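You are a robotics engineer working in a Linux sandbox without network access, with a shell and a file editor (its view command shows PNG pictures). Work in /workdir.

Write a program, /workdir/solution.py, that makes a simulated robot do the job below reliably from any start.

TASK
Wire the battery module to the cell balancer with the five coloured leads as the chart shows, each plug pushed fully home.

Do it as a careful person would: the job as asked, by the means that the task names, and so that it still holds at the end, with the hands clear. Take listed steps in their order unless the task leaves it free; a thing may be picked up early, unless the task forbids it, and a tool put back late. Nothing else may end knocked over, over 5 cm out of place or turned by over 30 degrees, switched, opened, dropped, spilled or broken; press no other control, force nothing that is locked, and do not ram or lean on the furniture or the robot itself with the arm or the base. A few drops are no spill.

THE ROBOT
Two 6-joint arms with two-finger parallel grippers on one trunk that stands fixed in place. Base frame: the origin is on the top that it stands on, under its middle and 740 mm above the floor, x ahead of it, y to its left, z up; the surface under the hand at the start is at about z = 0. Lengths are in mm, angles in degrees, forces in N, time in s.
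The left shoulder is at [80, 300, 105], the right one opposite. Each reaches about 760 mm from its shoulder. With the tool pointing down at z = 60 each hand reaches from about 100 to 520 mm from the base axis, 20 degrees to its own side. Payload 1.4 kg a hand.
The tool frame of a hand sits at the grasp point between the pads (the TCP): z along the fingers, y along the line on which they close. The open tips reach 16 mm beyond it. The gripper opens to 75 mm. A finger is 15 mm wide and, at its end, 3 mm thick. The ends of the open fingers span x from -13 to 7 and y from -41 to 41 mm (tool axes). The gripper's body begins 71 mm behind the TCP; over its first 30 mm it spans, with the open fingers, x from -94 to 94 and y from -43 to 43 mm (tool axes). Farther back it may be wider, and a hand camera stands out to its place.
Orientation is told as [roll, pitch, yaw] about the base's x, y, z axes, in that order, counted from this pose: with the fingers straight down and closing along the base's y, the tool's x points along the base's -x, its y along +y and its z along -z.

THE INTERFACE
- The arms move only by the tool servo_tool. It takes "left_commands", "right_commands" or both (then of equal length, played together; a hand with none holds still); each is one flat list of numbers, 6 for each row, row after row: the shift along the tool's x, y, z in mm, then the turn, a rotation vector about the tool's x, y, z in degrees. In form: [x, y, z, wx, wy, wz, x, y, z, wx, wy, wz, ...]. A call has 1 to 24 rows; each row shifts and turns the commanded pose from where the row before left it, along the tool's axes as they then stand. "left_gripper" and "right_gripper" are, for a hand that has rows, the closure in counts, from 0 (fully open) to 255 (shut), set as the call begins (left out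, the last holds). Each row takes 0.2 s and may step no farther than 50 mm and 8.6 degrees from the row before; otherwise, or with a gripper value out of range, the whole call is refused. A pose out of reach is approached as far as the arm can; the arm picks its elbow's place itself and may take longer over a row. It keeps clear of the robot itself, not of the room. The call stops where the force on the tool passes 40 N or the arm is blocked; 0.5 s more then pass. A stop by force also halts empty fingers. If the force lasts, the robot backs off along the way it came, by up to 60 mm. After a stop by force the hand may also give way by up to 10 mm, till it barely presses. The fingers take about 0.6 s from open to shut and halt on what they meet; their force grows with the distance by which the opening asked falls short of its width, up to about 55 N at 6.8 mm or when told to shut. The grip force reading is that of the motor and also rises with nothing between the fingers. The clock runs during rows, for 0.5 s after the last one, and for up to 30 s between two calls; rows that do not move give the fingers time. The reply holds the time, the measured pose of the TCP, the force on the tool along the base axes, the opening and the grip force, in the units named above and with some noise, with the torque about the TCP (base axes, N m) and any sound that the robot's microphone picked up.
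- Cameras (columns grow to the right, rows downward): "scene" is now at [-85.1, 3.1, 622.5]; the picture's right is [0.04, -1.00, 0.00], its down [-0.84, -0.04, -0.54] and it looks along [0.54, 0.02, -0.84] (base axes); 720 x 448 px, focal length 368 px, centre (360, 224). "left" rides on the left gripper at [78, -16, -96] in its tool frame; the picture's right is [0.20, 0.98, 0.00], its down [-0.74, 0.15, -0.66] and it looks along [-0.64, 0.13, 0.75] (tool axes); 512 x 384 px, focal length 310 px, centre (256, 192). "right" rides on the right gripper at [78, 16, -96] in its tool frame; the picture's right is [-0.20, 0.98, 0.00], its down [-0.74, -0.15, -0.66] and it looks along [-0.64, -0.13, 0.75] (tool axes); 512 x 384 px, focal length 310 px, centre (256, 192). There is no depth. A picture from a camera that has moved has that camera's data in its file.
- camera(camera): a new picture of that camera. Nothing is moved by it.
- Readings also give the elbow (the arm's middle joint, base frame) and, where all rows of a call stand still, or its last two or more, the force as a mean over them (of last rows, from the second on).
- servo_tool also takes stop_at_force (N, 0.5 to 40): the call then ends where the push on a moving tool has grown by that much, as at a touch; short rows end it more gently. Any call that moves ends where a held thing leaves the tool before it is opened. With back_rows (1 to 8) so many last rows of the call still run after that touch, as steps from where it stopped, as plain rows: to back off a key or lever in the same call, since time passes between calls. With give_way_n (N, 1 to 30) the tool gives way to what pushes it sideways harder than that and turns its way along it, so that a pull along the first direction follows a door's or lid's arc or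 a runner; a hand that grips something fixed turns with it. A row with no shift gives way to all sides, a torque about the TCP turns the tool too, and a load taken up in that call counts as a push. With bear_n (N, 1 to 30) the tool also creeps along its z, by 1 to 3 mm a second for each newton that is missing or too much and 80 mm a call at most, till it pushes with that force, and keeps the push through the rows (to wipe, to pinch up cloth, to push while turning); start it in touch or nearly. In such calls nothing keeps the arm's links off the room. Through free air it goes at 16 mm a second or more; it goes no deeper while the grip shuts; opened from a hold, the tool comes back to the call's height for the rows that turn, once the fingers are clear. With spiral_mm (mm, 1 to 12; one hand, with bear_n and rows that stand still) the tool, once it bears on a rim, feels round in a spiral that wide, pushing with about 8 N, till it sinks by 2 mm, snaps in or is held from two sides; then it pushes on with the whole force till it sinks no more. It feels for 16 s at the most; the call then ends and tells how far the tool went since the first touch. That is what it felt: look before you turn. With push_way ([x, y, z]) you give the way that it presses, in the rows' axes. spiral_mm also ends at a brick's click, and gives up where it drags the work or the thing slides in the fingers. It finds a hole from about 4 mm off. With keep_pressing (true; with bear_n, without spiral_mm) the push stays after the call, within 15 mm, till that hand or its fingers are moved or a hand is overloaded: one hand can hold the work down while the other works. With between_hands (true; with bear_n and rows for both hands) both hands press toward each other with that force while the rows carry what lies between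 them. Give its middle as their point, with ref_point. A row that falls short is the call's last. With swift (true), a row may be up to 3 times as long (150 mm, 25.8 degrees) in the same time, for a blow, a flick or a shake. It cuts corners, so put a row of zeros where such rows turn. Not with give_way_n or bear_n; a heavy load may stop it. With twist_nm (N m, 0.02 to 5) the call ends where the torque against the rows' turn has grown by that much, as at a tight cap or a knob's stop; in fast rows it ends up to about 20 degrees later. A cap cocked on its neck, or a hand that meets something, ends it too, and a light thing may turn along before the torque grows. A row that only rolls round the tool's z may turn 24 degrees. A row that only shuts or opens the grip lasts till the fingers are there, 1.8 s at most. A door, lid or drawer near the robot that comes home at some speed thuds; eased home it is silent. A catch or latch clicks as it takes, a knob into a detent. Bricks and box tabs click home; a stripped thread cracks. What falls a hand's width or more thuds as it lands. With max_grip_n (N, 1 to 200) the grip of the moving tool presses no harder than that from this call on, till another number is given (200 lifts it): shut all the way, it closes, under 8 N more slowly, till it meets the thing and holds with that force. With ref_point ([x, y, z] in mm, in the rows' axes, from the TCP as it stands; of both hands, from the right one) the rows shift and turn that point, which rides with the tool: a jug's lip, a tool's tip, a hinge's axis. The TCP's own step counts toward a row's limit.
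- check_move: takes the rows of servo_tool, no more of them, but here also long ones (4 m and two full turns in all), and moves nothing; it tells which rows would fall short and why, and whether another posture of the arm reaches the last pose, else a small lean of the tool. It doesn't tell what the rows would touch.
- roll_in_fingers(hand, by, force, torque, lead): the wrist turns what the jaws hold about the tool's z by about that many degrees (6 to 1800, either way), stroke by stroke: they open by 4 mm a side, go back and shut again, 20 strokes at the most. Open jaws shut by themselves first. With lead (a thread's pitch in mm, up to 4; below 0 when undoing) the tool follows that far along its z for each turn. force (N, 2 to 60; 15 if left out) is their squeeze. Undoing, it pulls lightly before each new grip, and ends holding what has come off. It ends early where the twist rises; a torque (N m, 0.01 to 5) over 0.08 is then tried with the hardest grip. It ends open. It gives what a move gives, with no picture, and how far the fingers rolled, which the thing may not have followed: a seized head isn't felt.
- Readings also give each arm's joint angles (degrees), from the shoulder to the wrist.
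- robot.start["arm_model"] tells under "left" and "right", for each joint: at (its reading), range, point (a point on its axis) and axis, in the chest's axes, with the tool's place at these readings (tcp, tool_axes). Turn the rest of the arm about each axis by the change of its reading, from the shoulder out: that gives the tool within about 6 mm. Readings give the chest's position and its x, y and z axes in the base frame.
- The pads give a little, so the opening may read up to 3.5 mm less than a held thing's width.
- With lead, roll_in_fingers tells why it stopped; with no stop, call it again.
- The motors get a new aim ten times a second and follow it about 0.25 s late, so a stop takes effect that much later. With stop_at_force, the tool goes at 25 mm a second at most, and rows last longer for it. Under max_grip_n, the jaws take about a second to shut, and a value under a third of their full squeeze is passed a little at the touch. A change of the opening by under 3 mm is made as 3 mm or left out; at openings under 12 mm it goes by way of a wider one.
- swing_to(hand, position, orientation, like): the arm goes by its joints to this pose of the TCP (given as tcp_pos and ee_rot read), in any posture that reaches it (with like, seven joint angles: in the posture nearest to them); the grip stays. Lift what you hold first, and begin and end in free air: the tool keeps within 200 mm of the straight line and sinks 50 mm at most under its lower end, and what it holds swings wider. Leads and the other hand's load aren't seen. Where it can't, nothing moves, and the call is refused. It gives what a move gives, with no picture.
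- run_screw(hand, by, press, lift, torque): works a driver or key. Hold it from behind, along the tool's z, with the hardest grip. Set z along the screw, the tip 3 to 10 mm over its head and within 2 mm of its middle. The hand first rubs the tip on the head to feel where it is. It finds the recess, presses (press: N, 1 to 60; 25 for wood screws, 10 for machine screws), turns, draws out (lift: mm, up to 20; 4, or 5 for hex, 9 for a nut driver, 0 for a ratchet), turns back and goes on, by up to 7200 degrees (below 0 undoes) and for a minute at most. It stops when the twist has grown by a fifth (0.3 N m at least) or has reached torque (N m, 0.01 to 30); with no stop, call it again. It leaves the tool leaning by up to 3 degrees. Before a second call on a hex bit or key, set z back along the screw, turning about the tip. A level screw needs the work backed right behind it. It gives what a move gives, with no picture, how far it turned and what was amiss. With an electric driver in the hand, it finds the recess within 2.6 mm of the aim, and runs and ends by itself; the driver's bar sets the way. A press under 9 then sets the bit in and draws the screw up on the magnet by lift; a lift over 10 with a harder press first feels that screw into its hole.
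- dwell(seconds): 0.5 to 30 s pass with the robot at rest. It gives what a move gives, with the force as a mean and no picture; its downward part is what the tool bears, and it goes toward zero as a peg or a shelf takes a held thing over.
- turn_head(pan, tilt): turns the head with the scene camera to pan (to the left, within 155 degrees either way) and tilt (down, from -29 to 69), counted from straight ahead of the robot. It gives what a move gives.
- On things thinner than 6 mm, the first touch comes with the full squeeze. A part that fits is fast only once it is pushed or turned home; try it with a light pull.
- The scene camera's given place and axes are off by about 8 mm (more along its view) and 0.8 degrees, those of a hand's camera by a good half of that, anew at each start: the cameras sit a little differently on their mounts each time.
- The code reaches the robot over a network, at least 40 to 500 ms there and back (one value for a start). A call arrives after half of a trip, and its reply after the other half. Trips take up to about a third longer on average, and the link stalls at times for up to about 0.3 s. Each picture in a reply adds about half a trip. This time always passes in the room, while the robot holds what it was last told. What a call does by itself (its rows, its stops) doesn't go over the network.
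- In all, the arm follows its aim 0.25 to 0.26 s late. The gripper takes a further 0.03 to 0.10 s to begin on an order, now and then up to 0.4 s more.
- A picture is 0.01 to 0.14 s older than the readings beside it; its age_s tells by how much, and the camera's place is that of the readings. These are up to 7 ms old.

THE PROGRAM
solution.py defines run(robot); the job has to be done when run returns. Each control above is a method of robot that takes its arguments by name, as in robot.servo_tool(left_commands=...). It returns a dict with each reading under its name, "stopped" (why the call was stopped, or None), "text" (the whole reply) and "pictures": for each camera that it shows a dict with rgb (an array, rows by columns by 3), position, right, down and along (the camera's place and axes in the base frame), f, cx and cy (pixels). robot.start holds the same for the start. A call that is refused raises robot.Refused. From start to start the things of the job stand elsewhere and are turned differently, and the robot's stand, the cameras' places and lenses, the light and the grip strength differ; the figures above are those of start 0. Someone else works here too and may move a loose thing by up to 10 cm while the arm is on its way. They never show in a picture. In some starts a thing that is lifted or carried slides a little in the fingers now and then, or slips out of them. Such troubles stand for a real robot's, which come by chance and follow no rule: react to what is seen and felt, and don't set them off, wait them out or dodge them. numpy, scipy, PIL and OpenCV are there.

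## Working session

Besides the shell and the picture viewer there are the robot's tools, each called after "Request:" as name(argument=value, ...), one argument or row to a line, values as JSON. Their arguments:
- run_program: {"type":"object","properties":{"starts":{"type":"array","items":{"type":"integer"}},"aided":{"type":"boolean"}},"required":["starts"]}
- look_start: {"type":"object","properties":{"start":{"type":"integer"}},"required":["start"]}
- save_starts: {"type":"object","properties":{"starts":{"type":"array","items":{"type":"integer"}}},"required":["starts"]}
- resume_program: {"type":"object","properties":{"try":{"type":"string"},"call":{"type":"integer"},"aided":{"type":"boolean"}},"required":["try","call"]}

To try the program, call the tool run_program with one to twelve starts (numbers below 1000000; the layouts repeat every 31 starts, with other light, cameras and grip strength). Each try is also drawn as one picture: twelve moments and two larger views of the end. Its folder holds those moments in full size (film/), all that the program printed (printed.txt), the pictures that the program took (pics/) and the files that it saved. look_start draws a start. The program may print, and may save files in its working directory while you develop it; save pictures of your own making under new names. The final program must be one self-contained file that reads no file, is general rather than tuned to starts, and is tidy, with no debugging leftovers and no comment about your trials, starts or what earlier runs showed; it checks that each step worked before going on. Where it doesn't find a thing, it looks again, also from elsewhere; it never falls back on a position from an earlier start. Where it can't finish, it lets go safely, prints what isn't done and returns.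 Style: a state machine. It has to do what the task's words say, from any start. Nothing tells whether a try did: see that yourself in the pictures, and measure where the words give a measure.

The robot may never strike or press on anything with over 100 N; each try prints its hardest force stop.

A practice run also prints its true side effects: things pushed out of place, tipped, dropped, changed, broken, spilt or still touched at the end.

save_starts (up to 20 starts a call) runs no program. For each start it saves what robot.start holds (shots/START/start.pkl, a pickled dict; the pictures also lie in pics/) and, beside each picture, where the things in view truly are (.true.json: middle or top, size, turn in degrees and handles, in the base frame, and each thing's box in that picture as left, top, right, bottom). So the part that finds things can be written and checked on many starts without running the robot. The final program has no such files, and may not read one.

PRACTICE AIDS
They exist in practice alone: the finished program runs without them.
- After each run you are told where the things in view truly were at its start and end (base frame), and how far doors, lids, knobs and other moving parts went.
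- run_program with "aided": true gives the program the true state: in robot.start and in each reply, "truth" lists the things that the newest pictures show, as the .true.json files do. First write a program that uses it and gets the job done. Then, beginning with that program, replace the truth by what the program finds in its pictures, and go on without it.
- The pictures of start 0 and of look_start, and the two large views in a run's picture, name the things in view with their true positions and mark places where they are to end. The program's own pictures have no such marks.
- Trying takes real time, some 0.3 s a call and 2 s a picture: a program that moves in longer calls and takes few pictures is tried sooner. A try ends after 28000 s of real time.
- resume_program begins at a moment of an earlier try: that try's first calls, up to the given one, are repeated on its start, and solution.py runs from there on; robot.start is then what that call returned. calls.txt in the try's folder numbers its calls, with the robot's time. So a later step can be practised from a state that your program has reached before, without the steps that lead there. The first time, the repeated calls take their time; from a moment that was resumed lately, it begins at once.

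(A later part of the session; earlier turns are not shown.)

```bash
cd /workdir; cat src/c_world.py src/d_motion.py
```

```text
class World:
    """What is known about the cameras, the true places of the hands, the boxes and the plug at hand."""
    PLUG_LYING = (8, 6, 1.2, 0, 0.05, 0.15)
    PLUG_HELD = (2.0, 0.3, 1.3, 0, 0.03, 0.012)

    def __init__(self, robot):
        self.robot, self.belief = robot, Belief()
        self.chains = {hand: Chain(robot.start, hand) for hand in HANDS}
        self.readings = robot.start
        self.mounts = {hand: inv(self.read_pose(hand)) @ self.given_pose(robot.start["pictures"][hand]) for hand in HANDS}
        self.last_seen_from = {hand: self.joints(hand) for hand in HANDS}
        self.belief.reset("scene eye", [7, 7, 12] + [0.014] * 3)
        for hand in HANDS:
            self.belief.reset(hand + " joints", radians([1.5, 1.2, 1.2, 2, 2, 2]))
            self.belief.reset(hand + " eye", [4, 4, 5] + [0.007] * 3)
        self.seated = {name: set() for name in BOXES}
        self.plug_colour, self.plug_base, self.holder = None, np.eye(4), None

    @staticmethod
    def given_pose(picture):
        axes = np.transpose([picture[key] for key in ("right", "down", "along")])
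        return pose(picture["position"], Rotation.from_matrix(axes).as_matrix())

    def read_pose(self, hand):
        attitude = Rotation.from_euler("xyz", self.readings[hand + "_ee_rot"], degrees=True).as_matrix()
        return pose(self.readings[hand + "_tcp_pos"], attitude @ tool_attitude(0))

    def joints(self, hand, tool=None):
        rough = radians(self.readings[hand + "_joint angles"])[Chain.JOINTS]
        fine = self.chains[hand].solve(self.read_pose(hand) if tool is None else tool, rough, -0.1)
        return rough if fine is None else fine

    def tool(self, hand, q=None):
        """The true pose of a tool at these joint readings, or at the present ones."""
        return self.chains[hand].forward((self.joints(hand) if q is None else q) + self.belief[hand + " joints"])

    def width(self, hand):
        return self.readings[hand + "_width"]

    def box(self, name):
        return upright(*self.belief[name])

    def boxes(self):
        return {name: self.box(name) for name in BOXES if name in self.belief.slots}

    def socket(self, name, row):
        return self.box(name) @ socket_in_box(row)

    def plug(self):
        """The plug at hand: in the base frame while it lies, in the tool frame while it is held."""
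        return self.plug_base @ nudge(self.belief["plug"])

    def expect_plug(self, colour, frame, holder=None):
        self.plug_colour, self.plug_base, self.holder = colour, frame, holder
        self.belief.reset("plug", self.PLUG_HELD if holder else self.PLUG_LYING)

    def scene_view(self, picture=None):
        picture = picture or self.robot.camera(camera="scene")["pictures"]["scene"]
        given, belief = self.given_pose(picture), self.belief
        belief.reset("sway", [0.5] * 3 + [0.001] * 3)
        view = View(picture, ["scene eye", "sway"], lambda: given @ nudge(belief["scene eye"] + belief["sway"]))
        for hand in HANDS:
            self.cover_arm(view, hand)
        view.cover(grid((-55, 75), (-60, 60), (0, 40)))
        self.cover_seated_plugs(view)
        return view

    def cover_arm(self, view, hand):
        q = self.joints(hand) + self.belief[hand + " joints"]
        tool, points, _ = self.chains[hand].links(q)
        corners = grid(*[(-42, 42)] * 3)
        for a, b in itertools.pairwise(points):
            view.cover(np.vstack([a + corners, b + corners]))
        view.cover(points[0] * (1, 1, 0) + grid((-50, 50), (-110, 110), (0, 25)))
        view.cover(hand_points(hand, self.width(hand)), tool)

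    def hand_view(self, hand):
        picture = self.robot.camera(camera=hand)["pictures"][hand]
        belief, mount = self.belief, self.mounts[hand]
        q = self.joints(hand, self.given_pose(picture) @ inv(mount))
        belief.loosen(hand + " joints", 0.006 * np.sqrt(np.abs(q - self.last_seen_from[hand]) + 0.01))
        self.last_seen_from[hand] = q
        belief.reset("sway", [0.15] * 3 + [0.0007] * 3)

        def tool():
            return self.tool(hand, q)

        view = View(picture, [hand + " joints", hand + " eye", "sway"],
                    lambda: tool() @ mount @ nudge(belief[hand + " eye"] + belief["sway"]), tool)
        for side in (-1, 1):
            points = finger_points(self.width(hand), side)
            view.cover(points[:5].reshape(-1, 3), tool())
            view.cover(points[4:].reshape(-1, 3), tool())
        view.cover(body_points(), tool())
        self.cover_arm(view, HANDS[1 - HANDS.index(hand)])
        self.cover_seated_plugs(view)
        if self.holder == hand:
            self.fit_held_plug(view)
            view.cover(plug_points(), tool() @ self.plug(), 1)
        return view

    def fit_fingers(self, hand):
        """Find how a camera sits on its mount from the open fingers in its picture."""
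        view, fingers = self.hand_view(hand), finger_outline(self.width(hand))
        return Fit(self.belief, view, fingers, view.tool, []).run(0.55)

    def seated_plugs(self):
        return [self.socket(name, row) for name, rows in self.seated.items() for row in rows]

    def cover_seated_plugs(self, view):
        for frame in self.seated_plugs():
            view.cover(plug_points(0), frame, 1)

    def fit_box(self, view, name):
        frame, eye = self.box(name), view.camera()[:3, 3]
        outline = face_outline(BOXES[name], set(ROWS) - self.seated[name])
        visible = view.shows(outline.points, frame) & (apply(inv(frame), eye)[0] < -0.3 * norm(eye - frame[:3, 3]))
        for other, place in self.boxes().items():
            if other != name:
                visible &= ~hidden_by_box(BOXES[other], place, eye, apply(frame, outline.points), 1)
        return visible.sum() >= 50 and Fit(self.belief, view, selected(outline, visible), lambda: self.box(name), [name]).run(0.45)

    def find_box(self, view, name):
        """Follow a box where it is believed to be, else search the whole picture for it."""
        if name in self.belief.slots and self.fit_box(view, name):
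            return True
        place = search_box(view, BOXES[name])
        if place is None:
            return False
        self.belief.reset(name, (8, 8, 0.06), place)
        return self.fit_box(view, name)

    def loose_plugs(self, view, colours, low=(60, -560), high=(700, 560)):
        top = TopView(view, self.boxes(), low, high)
        return top, {colour: top.plugs(colour) for colour in colours}

    def fit_lying_plug(self, view):
        outline = plug_outline(self.plug_colour, apply(inv(self.plug()), view.camera()[:3, 3]))
        return Fit(self.belief, view, selected(outline, view.shows(outline.points, self.plug())), self.plug, ["plug"]).run(0.4)

    def fit_held_plug(self, view):
        def frame():
            return view.tool() @ self.plug()

        outline = plug_outline(self.plug_colour, apply(inv(frame()), view.camera()[:3, 3]))
        _, normals = view.trace(outline, frame())
        return Fit(self.belief, view, selected(outline, np.abs(normals[:, 1]) > 0.6), frame, ["plug"]).run(0.45)


# ---------------------------------------------------------------- motion

SHUT = 255


class Setback(Exception):
    """A step did not work."""


def closure_for(width):
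    return int(round((74.9 - width) * 3.39))


class Arm:
    """One arm. Its joints are springs with friction: each trails its aim by some slack, and bends under load."""
    SLACK = radians([0.25, 0.47, 0.55, 0.7, 0.48, 0.3])
    STIFFNESS = 1000.0 * np.array([80, 80, 80, 10, 10, 10])
    MOST_BEND = radians(26.5)
    ROW_SHIFT, ROW_TURN, ROWS_PER_CALL = 45, radians(8), 24

    def __init__(self, world, hand):
        self.world, self.hand, self.chain = world, hand, world.chains[hand]
        self.side = 1 if hand == "left" else -1
        self.aim, self.slack, self.way = self.joints(), self.SLACK.copy(), np.zeros(6)
        self.heard_snap = False

    def joints(self):
        return self.world.joints(self.hand)

    def tool(self, q=None):
        return self.world.tool(self.hand, q)

    def width(self):
        return self.world.width(self.hand)

    def solve(self, target, seed=None, margin=radians(1.5)):
        return self.chain.solve(target, seed, margin, self.world.belief[self.hand + " joints"])

    def parked(self):
        bearing = self.side * radians(55)
        return self.solve(upright(60, self.side * 300, bearing) @ pose((230, 0, 170), tool_attitude(radians(25))))

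    def clearance(self, q, width):
        """The least gap between the hand, with what it holds, and the boxes, their plugs or the robot's own posts."""
        points = hand_points(self.hand, round(width))
        if self.world.holder == self.hand:
            points = np.vstack([points, apply(self.world.plug(), plug_points())])
        points = apply(self.tool(q), points)
        gaps = [box_gap(BOXES[name], frame, points).min() for name, frame in self.world.boxes().items()]
        for frame in self.world.seated_plugs():
            local = apply(inv(frame), points)
            gaps.append(norm(local - np.outer(np.clip(local[:, 0], -BARREL, 0), X), axis=1).min() - PLUG_RADIUS + 3)
        return min(gaps + [norm(points[:, None, :2] - POSTS, axis=-1).min() - POST_RADIUS])

    def rows_between(self, a, b):
        step = inv(self.chain.forward(a)) @ self.chain.forward(b)
        return max(norm(step[:3, 3]) / self.ROW_SHIFT, norm(turn_of(step[:3, :3])) / self.ROW_TURN)

    def line(self, a, b):
        """Joint angles that ease the tool from one posture to another, evenly in reach, bearing and height."""
        axis = self.chain.points[0] * (1, 1, 0)
        start, end = (np.array([np.hypot(x, y), np.arctan2(y, x), z]) for x, y, z in (self.tool(q)[:3, 3] - axis for q in (a, b)))
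        path = []
        for share in np.linspace(0, 1, int(1.6 * self.rows_between(a, b)) + 3)[1:-1]:
            share = share * share * (3 - 2 * share)
            q, (reach, bearing, height) = a + share * (b - a), start + share * (end - start)
            even = self.solve(pose(axis + turn(bearing * Z) @ (reach, 0, height), self.tool(q)[:3, :3]), q, 0)
            path.append(q if even is None else even)
        return path + [b]

    def path(self, stops):
        return [q for a, b in itertools.pairwise([self.joints()] + stops) for q in self.line(a, b)]

    def route(self, goal, width):
        """A path to the goal: direct if that is clear, else by way of places drawn back from the boxes."""
        ends = (self.joints(), goal)
        least = min([15] + [self.clearance(q, width) - 2 for q in ends])
        back = -self.world.box("balancer")[:3, 0]
        for lengths in sorted(itertools.product((0, 50, 100, 160), repeat=2), key=sum):
            stops = [self.solve(shifted(self.tool(q), length * back), q) for q, length in zip(ends, lengths) if length]
            if all(q is not None for q in stops):
                path = self.path(stops + [goal])
                if all(self.clearance(q, width) > least for q in path):
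                    return path
        raise Setback("there is no clear way")

    def send(self, aims, closure=None):
        """Command a row of aims, then rest for a moment. Tells whether the robot played it all."""
        rows = []
        for a, b in itertools.pairwise([self.aim] + aims):
            frames = [self.chain.forward(q) for q in np.linspace(a, b, int(1.05 * self.rows_between(a, b)) + 2)]
            steps = [inv(here) @ there for here, there in itertools.pairwise(frames)]
            rows += [np.r_[step[:3, 3], np.degrees(turn_of(step[:3, :3]))] for step in steps]
            self.aim = b
        rows.append(np.zeros(6))
        for first in range(0, len(rows), self.ROWS_PER_CALL):
            order = {self.hand + "_commands": np.ravel(rows[first:first + self.ROWS_PER_CALL]).tolist()}
            if closure is not None:
                order[self.hand + "_gripper"] = closure
            reply = self.world.readings = self.world.robot.servo_tool(**order)
            self.heard_snap |= "snap" in str(reply.get("heard"))
            if reply["stopped"]:
                self.aim, self.way = self.joints(), np.zeros(6)
                return False
        return True

    def follow(self, path, closure=None, load=0.0, free=True):
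        """Move along a path, leading each joint by its slack; in free air, learn from where the joints end up."""
        mark, way_before = self.joints(), self.way
        lead, aims = self.aim - mark if free else self.way * self.slack, []
        for q in path:
            moves = np.abs(q - mark) > radians(0.06)
            self.way, mark = np.where(moves, np.sign(q - mark), self.way), np.where(moves, q, mark)
            lead = np.where(moves, self.way * self.slack, lead)
            aims.append(q + lead + load)
        if not self.send(aims, closure):
            raise Setback("the arm was stopped")
        if free:
            short = path[-1] - self.joints()
            turned = (self.way * way_before < 0) & (len(path) < 4)
            self.slack = np.clip(self.slack + 0.2 * turned * self.way * short, 0.6 * self.SLACK, 1.5 * self.SLACK)
            self.aim = self.aim - short + np.clip(0.4 * short, -radians(0.15), radians(0.15))

    def near(self, target):
        q = self.solve(target, self.joints(), 0)
        if q is None:
            raise Setback("a pose is out of reach")
        return q

    def move(self, *targets, closure=None, free=True):
        self.follow(self.path([self.near(target) for target in targets]), closure, free=free)

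    def travel(self, goal, width=None):
        self.follow(self.route(goal, width or self.width()), width and closure_for(width))

    def settle(self, target, tolerance):
        for _ in range(3):
            self.move(target)
            if distance(self.tool(), target) < tolerance:
                break

    def grip(self, closure):
        self.send([self.aim] * 3, closure)

    def bend(self, q, force, point):
        """How far the joints' aims have to lie ahead for a point of the tool to push with this force."""
        bend = self.chain.jacobian(q + self.world.belief[self.hand + " joints"], point)[:3].T @ force / self.STIFFNESS
        return bend * min(1, self.MOST_BEND / max(np.abs(bend).max(), 1e-9))

    def strength(self, q, way, point):
        """The greatest force with which a point of the tool can push that way."""
        return self.MOST_BEND / np.abs(self.bend(q, way, point)).max()

    def push(self, target, force, point):
        """Hold the tool at a pose while a point of it pushes. A stop for overload only takes the push away."""
        q = self.near(target)
        return self.send([q + self.way * self.slack + self.bend(q, force, point)])

    def relax(self):
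        self.send([self.joints()])
        self.way = np.zeros(6)
```

```bash
cd /workdir; cat src/e_job.py; cat dev/hook.py dev/build.sh dev/sum.sh dev/ed.py
```

```text
# ---------------------------------------------------------------- job

PITCH, PICK_WIDTH, RELEASE_WIDTH, CARRY_HEIGHT, STANDOFF = radians(44), 23, 19, 75, 22
PICK_LEANS, PUSH_LEANS = radians([0, 6, -6, 12, -12]), radians([0, 15, -15, 30, -30, 42, -42])
HELD = inv(grip_on_plug(PITCH))
ENOUGH_FORCE = 32
ENTRY_TRIALS = [(0, 0.7), (0, 0.7), (0, 3), (2.5, 0.7), (-2.5, 0.7), (0, -2)]
PUSHES = [(15, 0), (18, 0), (21, 0), (24, 0), (27, 0), (30, 0), (33, 0), (0, 0), (33, 0), (0, 0), (36, -5), (0, 0), (36, -3), (0, 0), (36, 3)]

Task = namedtuple("Task", "cost colour lying hand grip box lean")


class Job:
    """The state machine. Each state does one step, checks it, and returns the next state."""
    MOST_SETBACKS = 25

    def __init__(self, robot):
        self.robot, self.world = robot, World(robot)
        self.arms = {hand: Arm(self.world, hand) for hand in HANDS}
        self.rows, self.task, self.failures, self.setbacks = None, None, [], 0

    def run(self):
        state = self.clear_view
        while state:
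            try:
                state = state()
            except (Setback, self.robot.Refused) as trouble:
                print(f"{state.__name__}: {trouble}")
                self.setbacks += 1
                state = self.recover if self.setbacks < self.MOST_SETBACKS else None
        self.report()

    @property
    def arm(self):
        return self.arms[self.task.hand]

    def socket(self):
        return self.world.socket(self.task.box, self.rows[self.task.colour])

    def open_boxes(self, colour):
        return [name for name in BOXES if self.rows is None or self.rows[colour] not in self.world.seated[name]]

    def report(self):
        missing = [f"{colour} lead to the {name}" for colour in COLOURS for name in self.open_boxes(colour)]
        print("Not done: " + ", ".join(missing) if missing else "All ten plugs are home.")

    def turn_head(self, pan, tilt):
        self.world.readings = self.robot.turn_head(pan=pan, tilt=tilt)

    # ---- getting ready

    def clear_view(self):
        for hand, arm in self.arms.items():
            x, y, _ = arm.tool()[:3, 3]
            raised = arm.solve(pose((x - 60, y, 165), tool_attitude(radians(25))))
            arm.follow(arm.path([raised, arm.parked()]))
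            self.world.fit_fingers(hand)
        return self.study_bench

    def study_bench(self):
        for pan, tilt in ((0, 38), (-15, 34), (15, 42), (0, 28)):
            self.turn_head(pan, tilt)
            view = self.world.scene_view()
            if all([self.world.find_box(view, name) for name in ("balancer", "module")]):
                self.rows = read_chart(view, self.world.box("balancer"))
                if self.rows:
                    self.turn_head(0, 57)
                    return self.calibrate_hands
        print("The boxes or the chart could not be made out.")
        return None

    def calibrate_hands(self):
        for (hand, arm), name in zip(self.arms.items(), BOXES):
            q = arm.solve(self.world.box(name) @ pose((-110, 0, 100), tool_attitude(radians(35))))
            if q is not None:
                arm.travel(q, PICK_WIDTH)
                self.look(hand)
                arm.travel(arm.parked())
        return self.survey

    def look(self, hand):
        view = self.world.hand_view(hand)
        view.boxes_met = [name for name in BOXES if self.world.fit_box(view, name)]
        return view

    # ---- choosing the next plug

    def survey(self):
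        colours = [colour for colour in COLOURS if self.open_boxes(colour)]
        if not colours:
            return None
        view = self.world.scene_view()
        self.world.belief.loosen("module", (0.5, 0.5, 0.003))
        self.world.find_box(view, "module")
        top, sightings = self.world.loose_plugs(view, colours)
        tasks = [task for colour in colours for task in self.tasks_for(colour, sightings[colour], top)]
        self.task = None
        if not tasks:
            raise Setback("no plug can be taken")
        self.task = min(tasks, key=lambda task: task.cost)
        return self.approach

    def ways_to_push(self, arm, socket):
        """The leans in which a hand can plug this socket, each with its cost; a leaning wrist can push harder."""
        for lean in PUSH_LEANS:
            postures = [arm.solve(socket @ pose((-back, 0, 0)) @ rolled(lean) @ inv(HELD), margin=radians(4)) for back in (0, PIN + STANDOFF)]
            if all(q is not None and arm.clearance(q, RELEASE_WIDTH) > 5 for q in postures):
                lack = ENOUGH_FORCE - arm.strength(postures[0], socket[:3, 0], HELD[:3, 3])
                yield 15 * max(lack, 0) + 40 * abs(lean), lean

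    def way_to_take(self, arm, plug):
        for lean in PICK_LEANS:
            grip = grip_on_plug(PITCH, lean, PICK_WIDTH)
            q = arm.solve(plug @ grip, margin=radians(4))
            if q is not None and arm.clearance(q, PICK_WIDTH) > 6:
                return grip
        return None

    def tasks_for(self, colour, sightings, top):
        boxes = self.open_boxes(colour)
        plugs = [sighting.frame for sighting in sightings[:len(boxes)]]
        for (hand, arm), box in itertools.product(self.arms.items(), boxes):
            socket = self.world.socket(box, self.rows[colour])
            effort, lean = min(self.ways_to_push(arm, socket), default=(0, None))
            for plug in plugs if lean is not None else []:
                grip = self.way_to_take(arm, plug)
                if grip is None:
                    continue
                leftmost = apply(inv(socket), plug[:3, 3])[1] >= max(apply(inv(socket), p[:3, 3])[1] for p in plugs)
                cost = (effort + distance(plug, socket) + 800 * (len(boxes) - 1) + 300 * COLOURS.index(colour)
                        + 500 * (len(plugs) == 2 and leftmost != (box == "module"))
                        - 0.05 * arm.side * (plug[1, 3] + socket[1, 3])
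                        + sum(200 + 200 * (failed.hand == hand) for failed in self.failures if distance(failed.lying, plug) < 20))
                yield Task(cost, colour, plug, hand, grip, box, lean)

    # ---- taking it

    def approach(self):
        arm, world, lying = self.arm, self.world, self.task.lying
        views = [shifted(lying @ pose((-back, 0, 0)) @ grip_on_plug(radians(25)), rise * Z)
                 for back, rise in ((25, 60), (50, 70), (25, 100), (25, 130))]
        postures = [q for q in map(arm.solve, views) if q is not None and arm.clearance(q, PICK_WIDTH) > 10]
        if not postures:
            raise Setback("the plug can't be looked at")
        arm.travel(postures[0], PICK_WIDTH)
        view = self.look(arm.hand)
        _, sightings = world.loose_plugs(view, [self.task.colour], lying[:2, 3] - 110, lying[:2, 3] + 110)
        near = [sighting.frame for sighting in sightings[self.task.colour] if distance(sighting.frame, lying) < 22]
        if not near:
            raise Setback("the plug isn't where it was seen")
        world.expect_plug(self.task.colour, near[0])
        if not world.fit_lying_plug(view):
            raise Setback("the plug's outline isn't clear")
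        return self.grasp

    def grasp(self):
        arm, world = self.arm, self.world

        def at_plug(rise):
            plug = world.plug()
            return shifted(upright(*plug[:2, 3], heading_of(plug), PLUG_RADIUS) @ self.task.grip, rise * Z)

        arm.settle(at_plug(22), 3)
        world.fit_lying_plug(world.hand_view(arm.hand))
        arm.settle(at_plug(12), 2)
        arm.move(at_plug(-4), free=False)
        arm.grip(SHUT)
        if abs(arm.width() - 10.8) > 1.2:
            raise Setback("the fingers didn't get the barrel")
        world.expect_plug(self.task.colour, HELD, arm.hand)
        return self.carry

    def carry(self):
        arm, world = self.arm, self.world
        plug = arm.tool() @ world.plug()
        drawn_back = shifted(arm.tool(), -20 * plug[:3, 0] + 8 * Z)
        arm.move(drawn_back, shifted(drawn_back, (CARRY_HEIGHT - PLUG_RADIUS - 8) * Z))
        above = arm.solve(self.tool_at(-STANDOFF, 0, CARRY_HEIGHT - SOCKET_HEIGHT))
        if above is None:
            raise Setback("the socket is out of reach")
        arm.travel(above)
        self.look(arm.hand)
        return self.enter

    # ---- plugging it in

    def tool_at(self, depth, aside=0.0, up=0.0):
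        """The tool's pose with the pin's tip this deep in the socket."""
        return self.socket() @ pose((depth - PIN, aside, up)) @ rolled(self.task.lean) @ inv(self.world.plug())

    def tip(self):
        """The pin's tip in the socket's frame."""
        return apply(inv(self.socket()) @ self.arm.tool() @ self.world.plug(), PIN * X)

    def enter(self):
        arm, world = self.arm, self.world
        for aside, up in ENTRY_TRIALS:
            arm.move(self.tool_at(-STANDOFF, aside, up))
            if abs(arm.width() - 10.8) > 1.2:
                raise Setback("the plug has slipped")
            world.belief.loosen("plug", (0.5, 0, 0.3, 0, 0.01, 0.003))
            if self.task.box not in self.look(arm.hand).boxes_met:
                raise Setback("the socket isn't where it was seen")
            for depth in (-14, -8, -3):
                arm.move(self.tool_at(depth, aside, up))
            arm.heard_snap = False
            for depth, force in ((3, 0), (7, 4), (11, 9)):
                q = arm.near(self.tool_at(depth, aside, up))
                arm.follow([q], load=arm.bend(q, force * self.socket()[:3, 0], apply(world.plug(), PIN * X)), free=False)
            if self.tip()[0] > 6.5:
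                return self.push_home
            arm.move(self.tool_at(-8, *self.tip()[1:]), free=False)
        raise Setback("the pin didn't find the hole")

    def push_home(self):
        arm = self.arm
        for force, up in PUSHES:
            if arm.heard_snap:
                break
            arm.push(self.tool_at(PIN + 1), self.socket()[:3, :3] @ (force, 0, up), self.world.plug()[:3, 3])
        arm.relax()
        if not arm.heard_snap:
            raise Setback("the plug didn't snap home")
        self.world.seated[self.task.box].add(self.rows[self.task.colour])
        return self.let_go

    def let_go(self):
        arm = self.arm
        arm.relax()
        arm.grip(closure_for(RELEASE_WIDTH))
        self.world.holder = None
        inward, _, up = (self.socket() @ rolled(self.task.lean))[:3, :3].T
        off = shifted(arm.tool(), 20 * up - 6 * inward)
        arm.move(off, shifted(off, 45 * Z - 20 * inward))
        arm.travel(arm.parked())
        return self.survey

    def recover(self):
        if self.task:
            self.failures.append(self.task)
            arm = self.arm
            arm.relax()
            arm.grip(closure_for(PICK_WIDTH))
            self.world.holder = None
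            if arm.tool()[2, 3] < 90:
                arm.move(shifted(arm.tool(), -20 * self.world.box("balancer")[:3, 0] + (95 - arm.tool()[2, 3]) * Z))
            arm.travel(arm.parked())
        return self.survey


def run(robot):
    Job(robot).run()


# ================= dev hook =================
import builtins, pickle, time, traceback, os
np.set_printoptions(suppress=True, linewidth=200, precision=1)
OUT = open(os.environ.get('OUTF', 'out.txt'), 'w')
def print(*a): builtins.print(*a, file=OUT, flush=True)
class Rec:
    def __init__(s, robot):
        s.r, s.start, s.Refused, s.log, s.truth = robot, robot.start, robot.Refused, [('start', {}, robot.start)], robot.start.get('truth')
    def __getattr__(s, name):
        def call(**k):
            r = getattr(s.r, name)(**k); s.log.append((name, k, r)); s.truth = r.get('truth') or s.truth
            if r.get('stopped'): print('      !! stop', r['stopped'])
            if 'out of reach' in r['text'] or 'short' in r['text']: print('      !!', r['text'].splitlines()[-1][:200])
            if r.get('heard'): print('      heard', r['heard'])
            return r
        return call
    def save(s):
        out = []
        for n, k, r in s.log:
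            r = dict(r); r['pictures'] = {c: dict(p, rgb=cv2.imencode('.png', np.asarray(p['rgb']))[1]) for c, p in (r.get('pictures') or {}).items()}
            out.append((n, k, r))
        pickle.dump(out, open('log.pkl', 'wb'))
JOB = None
def brief(F): return f"({F[0,3]:.1f} {F[1,3]:.1f} {F[2,3]:.1f} h{np.degrees(heading_of(F)):.0f})"
def true_plug(colour, near):
    T = [t for t in (JOB.robot.truth or []) if t['name'] == colour + ' banana plug']
    if not T: return None, None
    t = min(T, key=lambda t: norm(np.array(t['centre'])[:2] - near[:2, 3]))
    return upright(*t['centre'][:2], radians(t['yaw'] + 90), t['centre'][2]) @ pose((9.5, 0, 0)), t
def truth_note():
    j = JOB; w = j.world
    if not j.task or not j.robot.truth: return ''
    F = j.arm.tool() @ w.plug() if w.holder else w.plug()
    G, t = true_plug(j.task.colour, F)
    return '' if G is None else f"bel {brief(F)} true {brief(G)} tilt {t['tilt']}"
def wrap(cls, name, after):
    f = getattr(cls, name)
    def g(s, *a, **k):
        r = f(s, *a, **k); after(s, r, *a, **k); return r
    g.__name__ = name; setattr(cls, name, g)
def state(name):
    f = getattr(Job, name)
    def g(s):
        print(f"[{len(s.robot.log)-1}] t={s.world.readings['time']} {name}")
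        r = f(s)
        if name == 'survey' and s.task: t = s.task; print('  == TASK', t.colour, brief(t.lying), t.hand, t.box, 'lean', round(np.degrees(t.lean)), 'cost', round(t.cost))
        if name in ('approach', 'grasp', 'carry', 'push_home'): print('    ', truth_note(), 'w', s.arm.width(), s.world.belief['plug'][:3], np.degrees(s.world.belief['plug'][4:]))
        if name == 'calibrate_hands': print('    ', s.rows, *[brief(b) for b in s.world.boxes().values()], *[np.degrees(s.world.belief[h + ' joints']) for h in HANDS], *[s.world.belief[h + ' eye'][:3] for h in HANDS])
        return r
    g.__name__ = name; setattr(Job, name, g)
for n in 'clear_view study_bench calibrate_hands survey search approach grasp carry enter push_home let_go recover set_down inspect'.split():
    if hasattr(Job, n): state(n)
FITS = []
_fit = Fit.run
def fit_run(s, least):
    F0 = inv(s.view.camera()) @ s.frame(); r = _fit(s, least); d = inv(F0) @ inv(s.view.camera()) @ s.frame()
    what = [n for n, sl in s.belief.slots.items() if sl[0] in s.slots and n not in s.view.blocks] or ['fingers']
    print(f"      fit[{len(JOB.robot.log)-1}] {what[0]} n={len(s.outline.points)} hits={s.hits:.2f} {'ok' if r else 'REJ'} d={d[:3,3]} {np.degrees(turn_of(d[:3,:3]))}")
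    if os.environ.get('FITS'): FITS.append((len(JOB.robot.log) - 1, what[0], s.view.project(s.outline.points, s.frame()), r, s.view))
    return r
Fit.run = fit_run
def after_follow(s, r, path, closure=None, load=0.0, free=True):
    e = s.tool()[:3, 3] - s.tool(path[-1])[:3, 3]
    tip = f"tip {JOB.tip()}" if JOB.task and JOB.task.box and JOB.world.holder and JOB.tip()[0] > -30 and abs(JOB.tip()[1]) < 20 else ''
    print(f"      move n={len(path)} at {s.tool()[:3,3]} err {e} dq {np.degrees(s.joints()-path[-1])} {tip}")
wrap(Arm, 'follow', after_follow)
wrap(Arm, 'push', lambda s, r, t, f, p: print(f"      push {f} tip {JOB.tip()} F {s.world.readings[s.hand+'_contact_force']} bend {np.degrees(s.aim-s.joints())} {truth_note()}"))
wrap(World, 'loose_plugs', lambda s, r, *a: print('      plugs', *[f"{c}:" + ' '.join(f"{x.merit:.2f}{brief(x.frame)}" for x in v) for c, v in r[1].items()]))
def run(robot):
    global JOB
    rec = Rec(robot); JOB = Job(rec); t0 = time.process_time()
    if 'LIMIT' in globals(): LIMIT(JOB)
    try: JOB.run()
    except Exception: print(traceback.format_exc())
    finally:
        print('END t', JOB.world.readings['time'], 'cpu', round(time.process_time() - t0), 'setbacks', JOB.setbacks)
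        builtins.print('seated', sum(map(len, JOB.world.seated.values())), 'setbacks', JOB.setbacks)
        if not os.environ.get('OUTF'): rec.save()
#!/bin/sh
cd /workdir; cat src/*.py > prog.py
if [ "$1" = final ]; then cp prog.py solution.py; else cat prog.py dev/hook.py > solution.py; fi
#!/bin/sh
# short account of runs: tasks, setbacks, stops
for d in runs/$1*; do echo "##### $d"; grep -E "== TASK|^[a-z_]+: |!!|Not done|All ten|END|Traceback|Error" $d/out.txt | cut -c1-${2:-150}; done
def sub(p,*pairs):
    s=open(p).read()
    for a,b in pairs:
        assert a in s,(p,a); s=s.replace(a,b)
    open(p,'w').write(s)
def between(p,a,b,new):
    s=open(p).read(); i=s.index(a); j=s.index(b,i); open(p,'w').write(s[:i]+new+s[j:])
A,B,C,D,J=('src/'+n+'.py' for n in ('a_geometry','b_sight','c_world','d_motion','e_job'))
```

```bash
cd /workdir; cat dev/replay.py; ls runs dev
```

```text
# replay.py RUN [call:what ...] : run the present program against a recorded run, draw the chosen fits
import sys,pickle,os; sys.path.insert(0,'.'); os.environ['OUTF']='tmp/replay.txt'; os.environ['FITS']='1'
import importlib.util, glob
d=glob.glob(f'runs/{sys.argv[1]}*')[0]
own=os.environ.get('OWN')
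spec=importlib.util.spec_from_file_location('S', d+'/solution.py' if own else 'solution.py'); S=importlib.util.module_from_spec(spec); spec.loader.exec_module(S)
import numpy as np, cv2; from tools_m import montage
L=pickle.load(open(d+'/log.pkl','rb'))
def dec(r):
    r=dict(r); r['pictures']={c:dict(p,rgb=cv2.imdecode(p['rgb'],1)) for c,p in r['pictures'].items()}; return r
want=[a.split(':') for a in sys.argv[2:]]; last=max([int(w[0]) for w in want]+[0]) or int(os.environ.get('LAST',len(L)))
class End(BaseException): pass
class Play:
    class Refused(Exception): pass
    def __init__(s): s.start=dec(L[0][2]); s.i=0
    def __getattr__(s,name):
        def f(**k):
            s.i+=1
            if s.i>=len(L) or s.i>last: raise End
            if L[s.i][0]!=name or L[s.i][1].get('camera')!=k.get('camera'): print('diverged at',s.i,name,L[s.i][0]); raise End
            return dec(L[s.i][2])
        return f
try: S.run(Play())
except End: pass
ims=[];lab=[]
for w in want:
    i=int(w[0]); pics=dec(L[i][2])['pictures']; c=list(pics)[0]; im=pics[c]['rgb'][...,::-1].copy()
    F=[f for f in S.FITS if f[0]==i and (len(w)<2 or f[1].startswith(w[1]))]
    im=(255*(im/255.)**.75).astype(np.uint8)
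    if len(w)>1 and F:
        P=np.vstack([f[2] for f in F]); P=P[(P>0).all(1)]; lo=np.maximum(P.min(0)-25,0).astype(int); hi=(P.max(0)+25).astype(int)
    else: lo,hi=np.zeros(2,int),np.array(im.shape[1::-1])
    im=im[lo[1]:hi[1],lo[0]:hi[0]]; k=min(640/im.shape[1],480/im.shape[0]); im=cv2.resize(im,None,fx=k,fy=k,interpolation=cv2.INTER_CUBIC)
    for f in F:
        for p in f[2]: cv2.circle(im,tuple(np.round(((p-lo+.5)*k-.5)*8).astype(int).tolist()),10,(255,0,255) if f[3] else (0,140,255),-1,cv2.LINE_AA,3)
    ims.append(im if c=='scene' else im[::-1,::-1]); lab.append(':'.join(w))
if ims: montage(ims,3 if len(ims)>4 else 2,'tmp/a.png',1 if len(ims)<7 else .85,lab)
dev:
ba.py
build.sh
calib1.py
calib2.py
col.py
d3.py
e1.py
e2.py
e3.py
e4.py
e5.py
e6.py
e7.py
ed.py
fake.py
fing.py
fing2.py
force.py
hook.py
hull.py
kin.py
layouts.py
lib0.py
noise.py
pics.py
prof.py
prof2.py
quiet.py
reach.py
rect.py
replay.py
res17.py
stiff.py
sum.sh
t_chart.py
t_chart2.py
t_layer.py
t_plug.py
t_scene.py
track.py

runs:
003_start0
004_start0
004_start4
005_start0
006_start0
007_start0
008_start0
009_start0
010_start0
011_start0
011_start1
011_start3
011_start5
```

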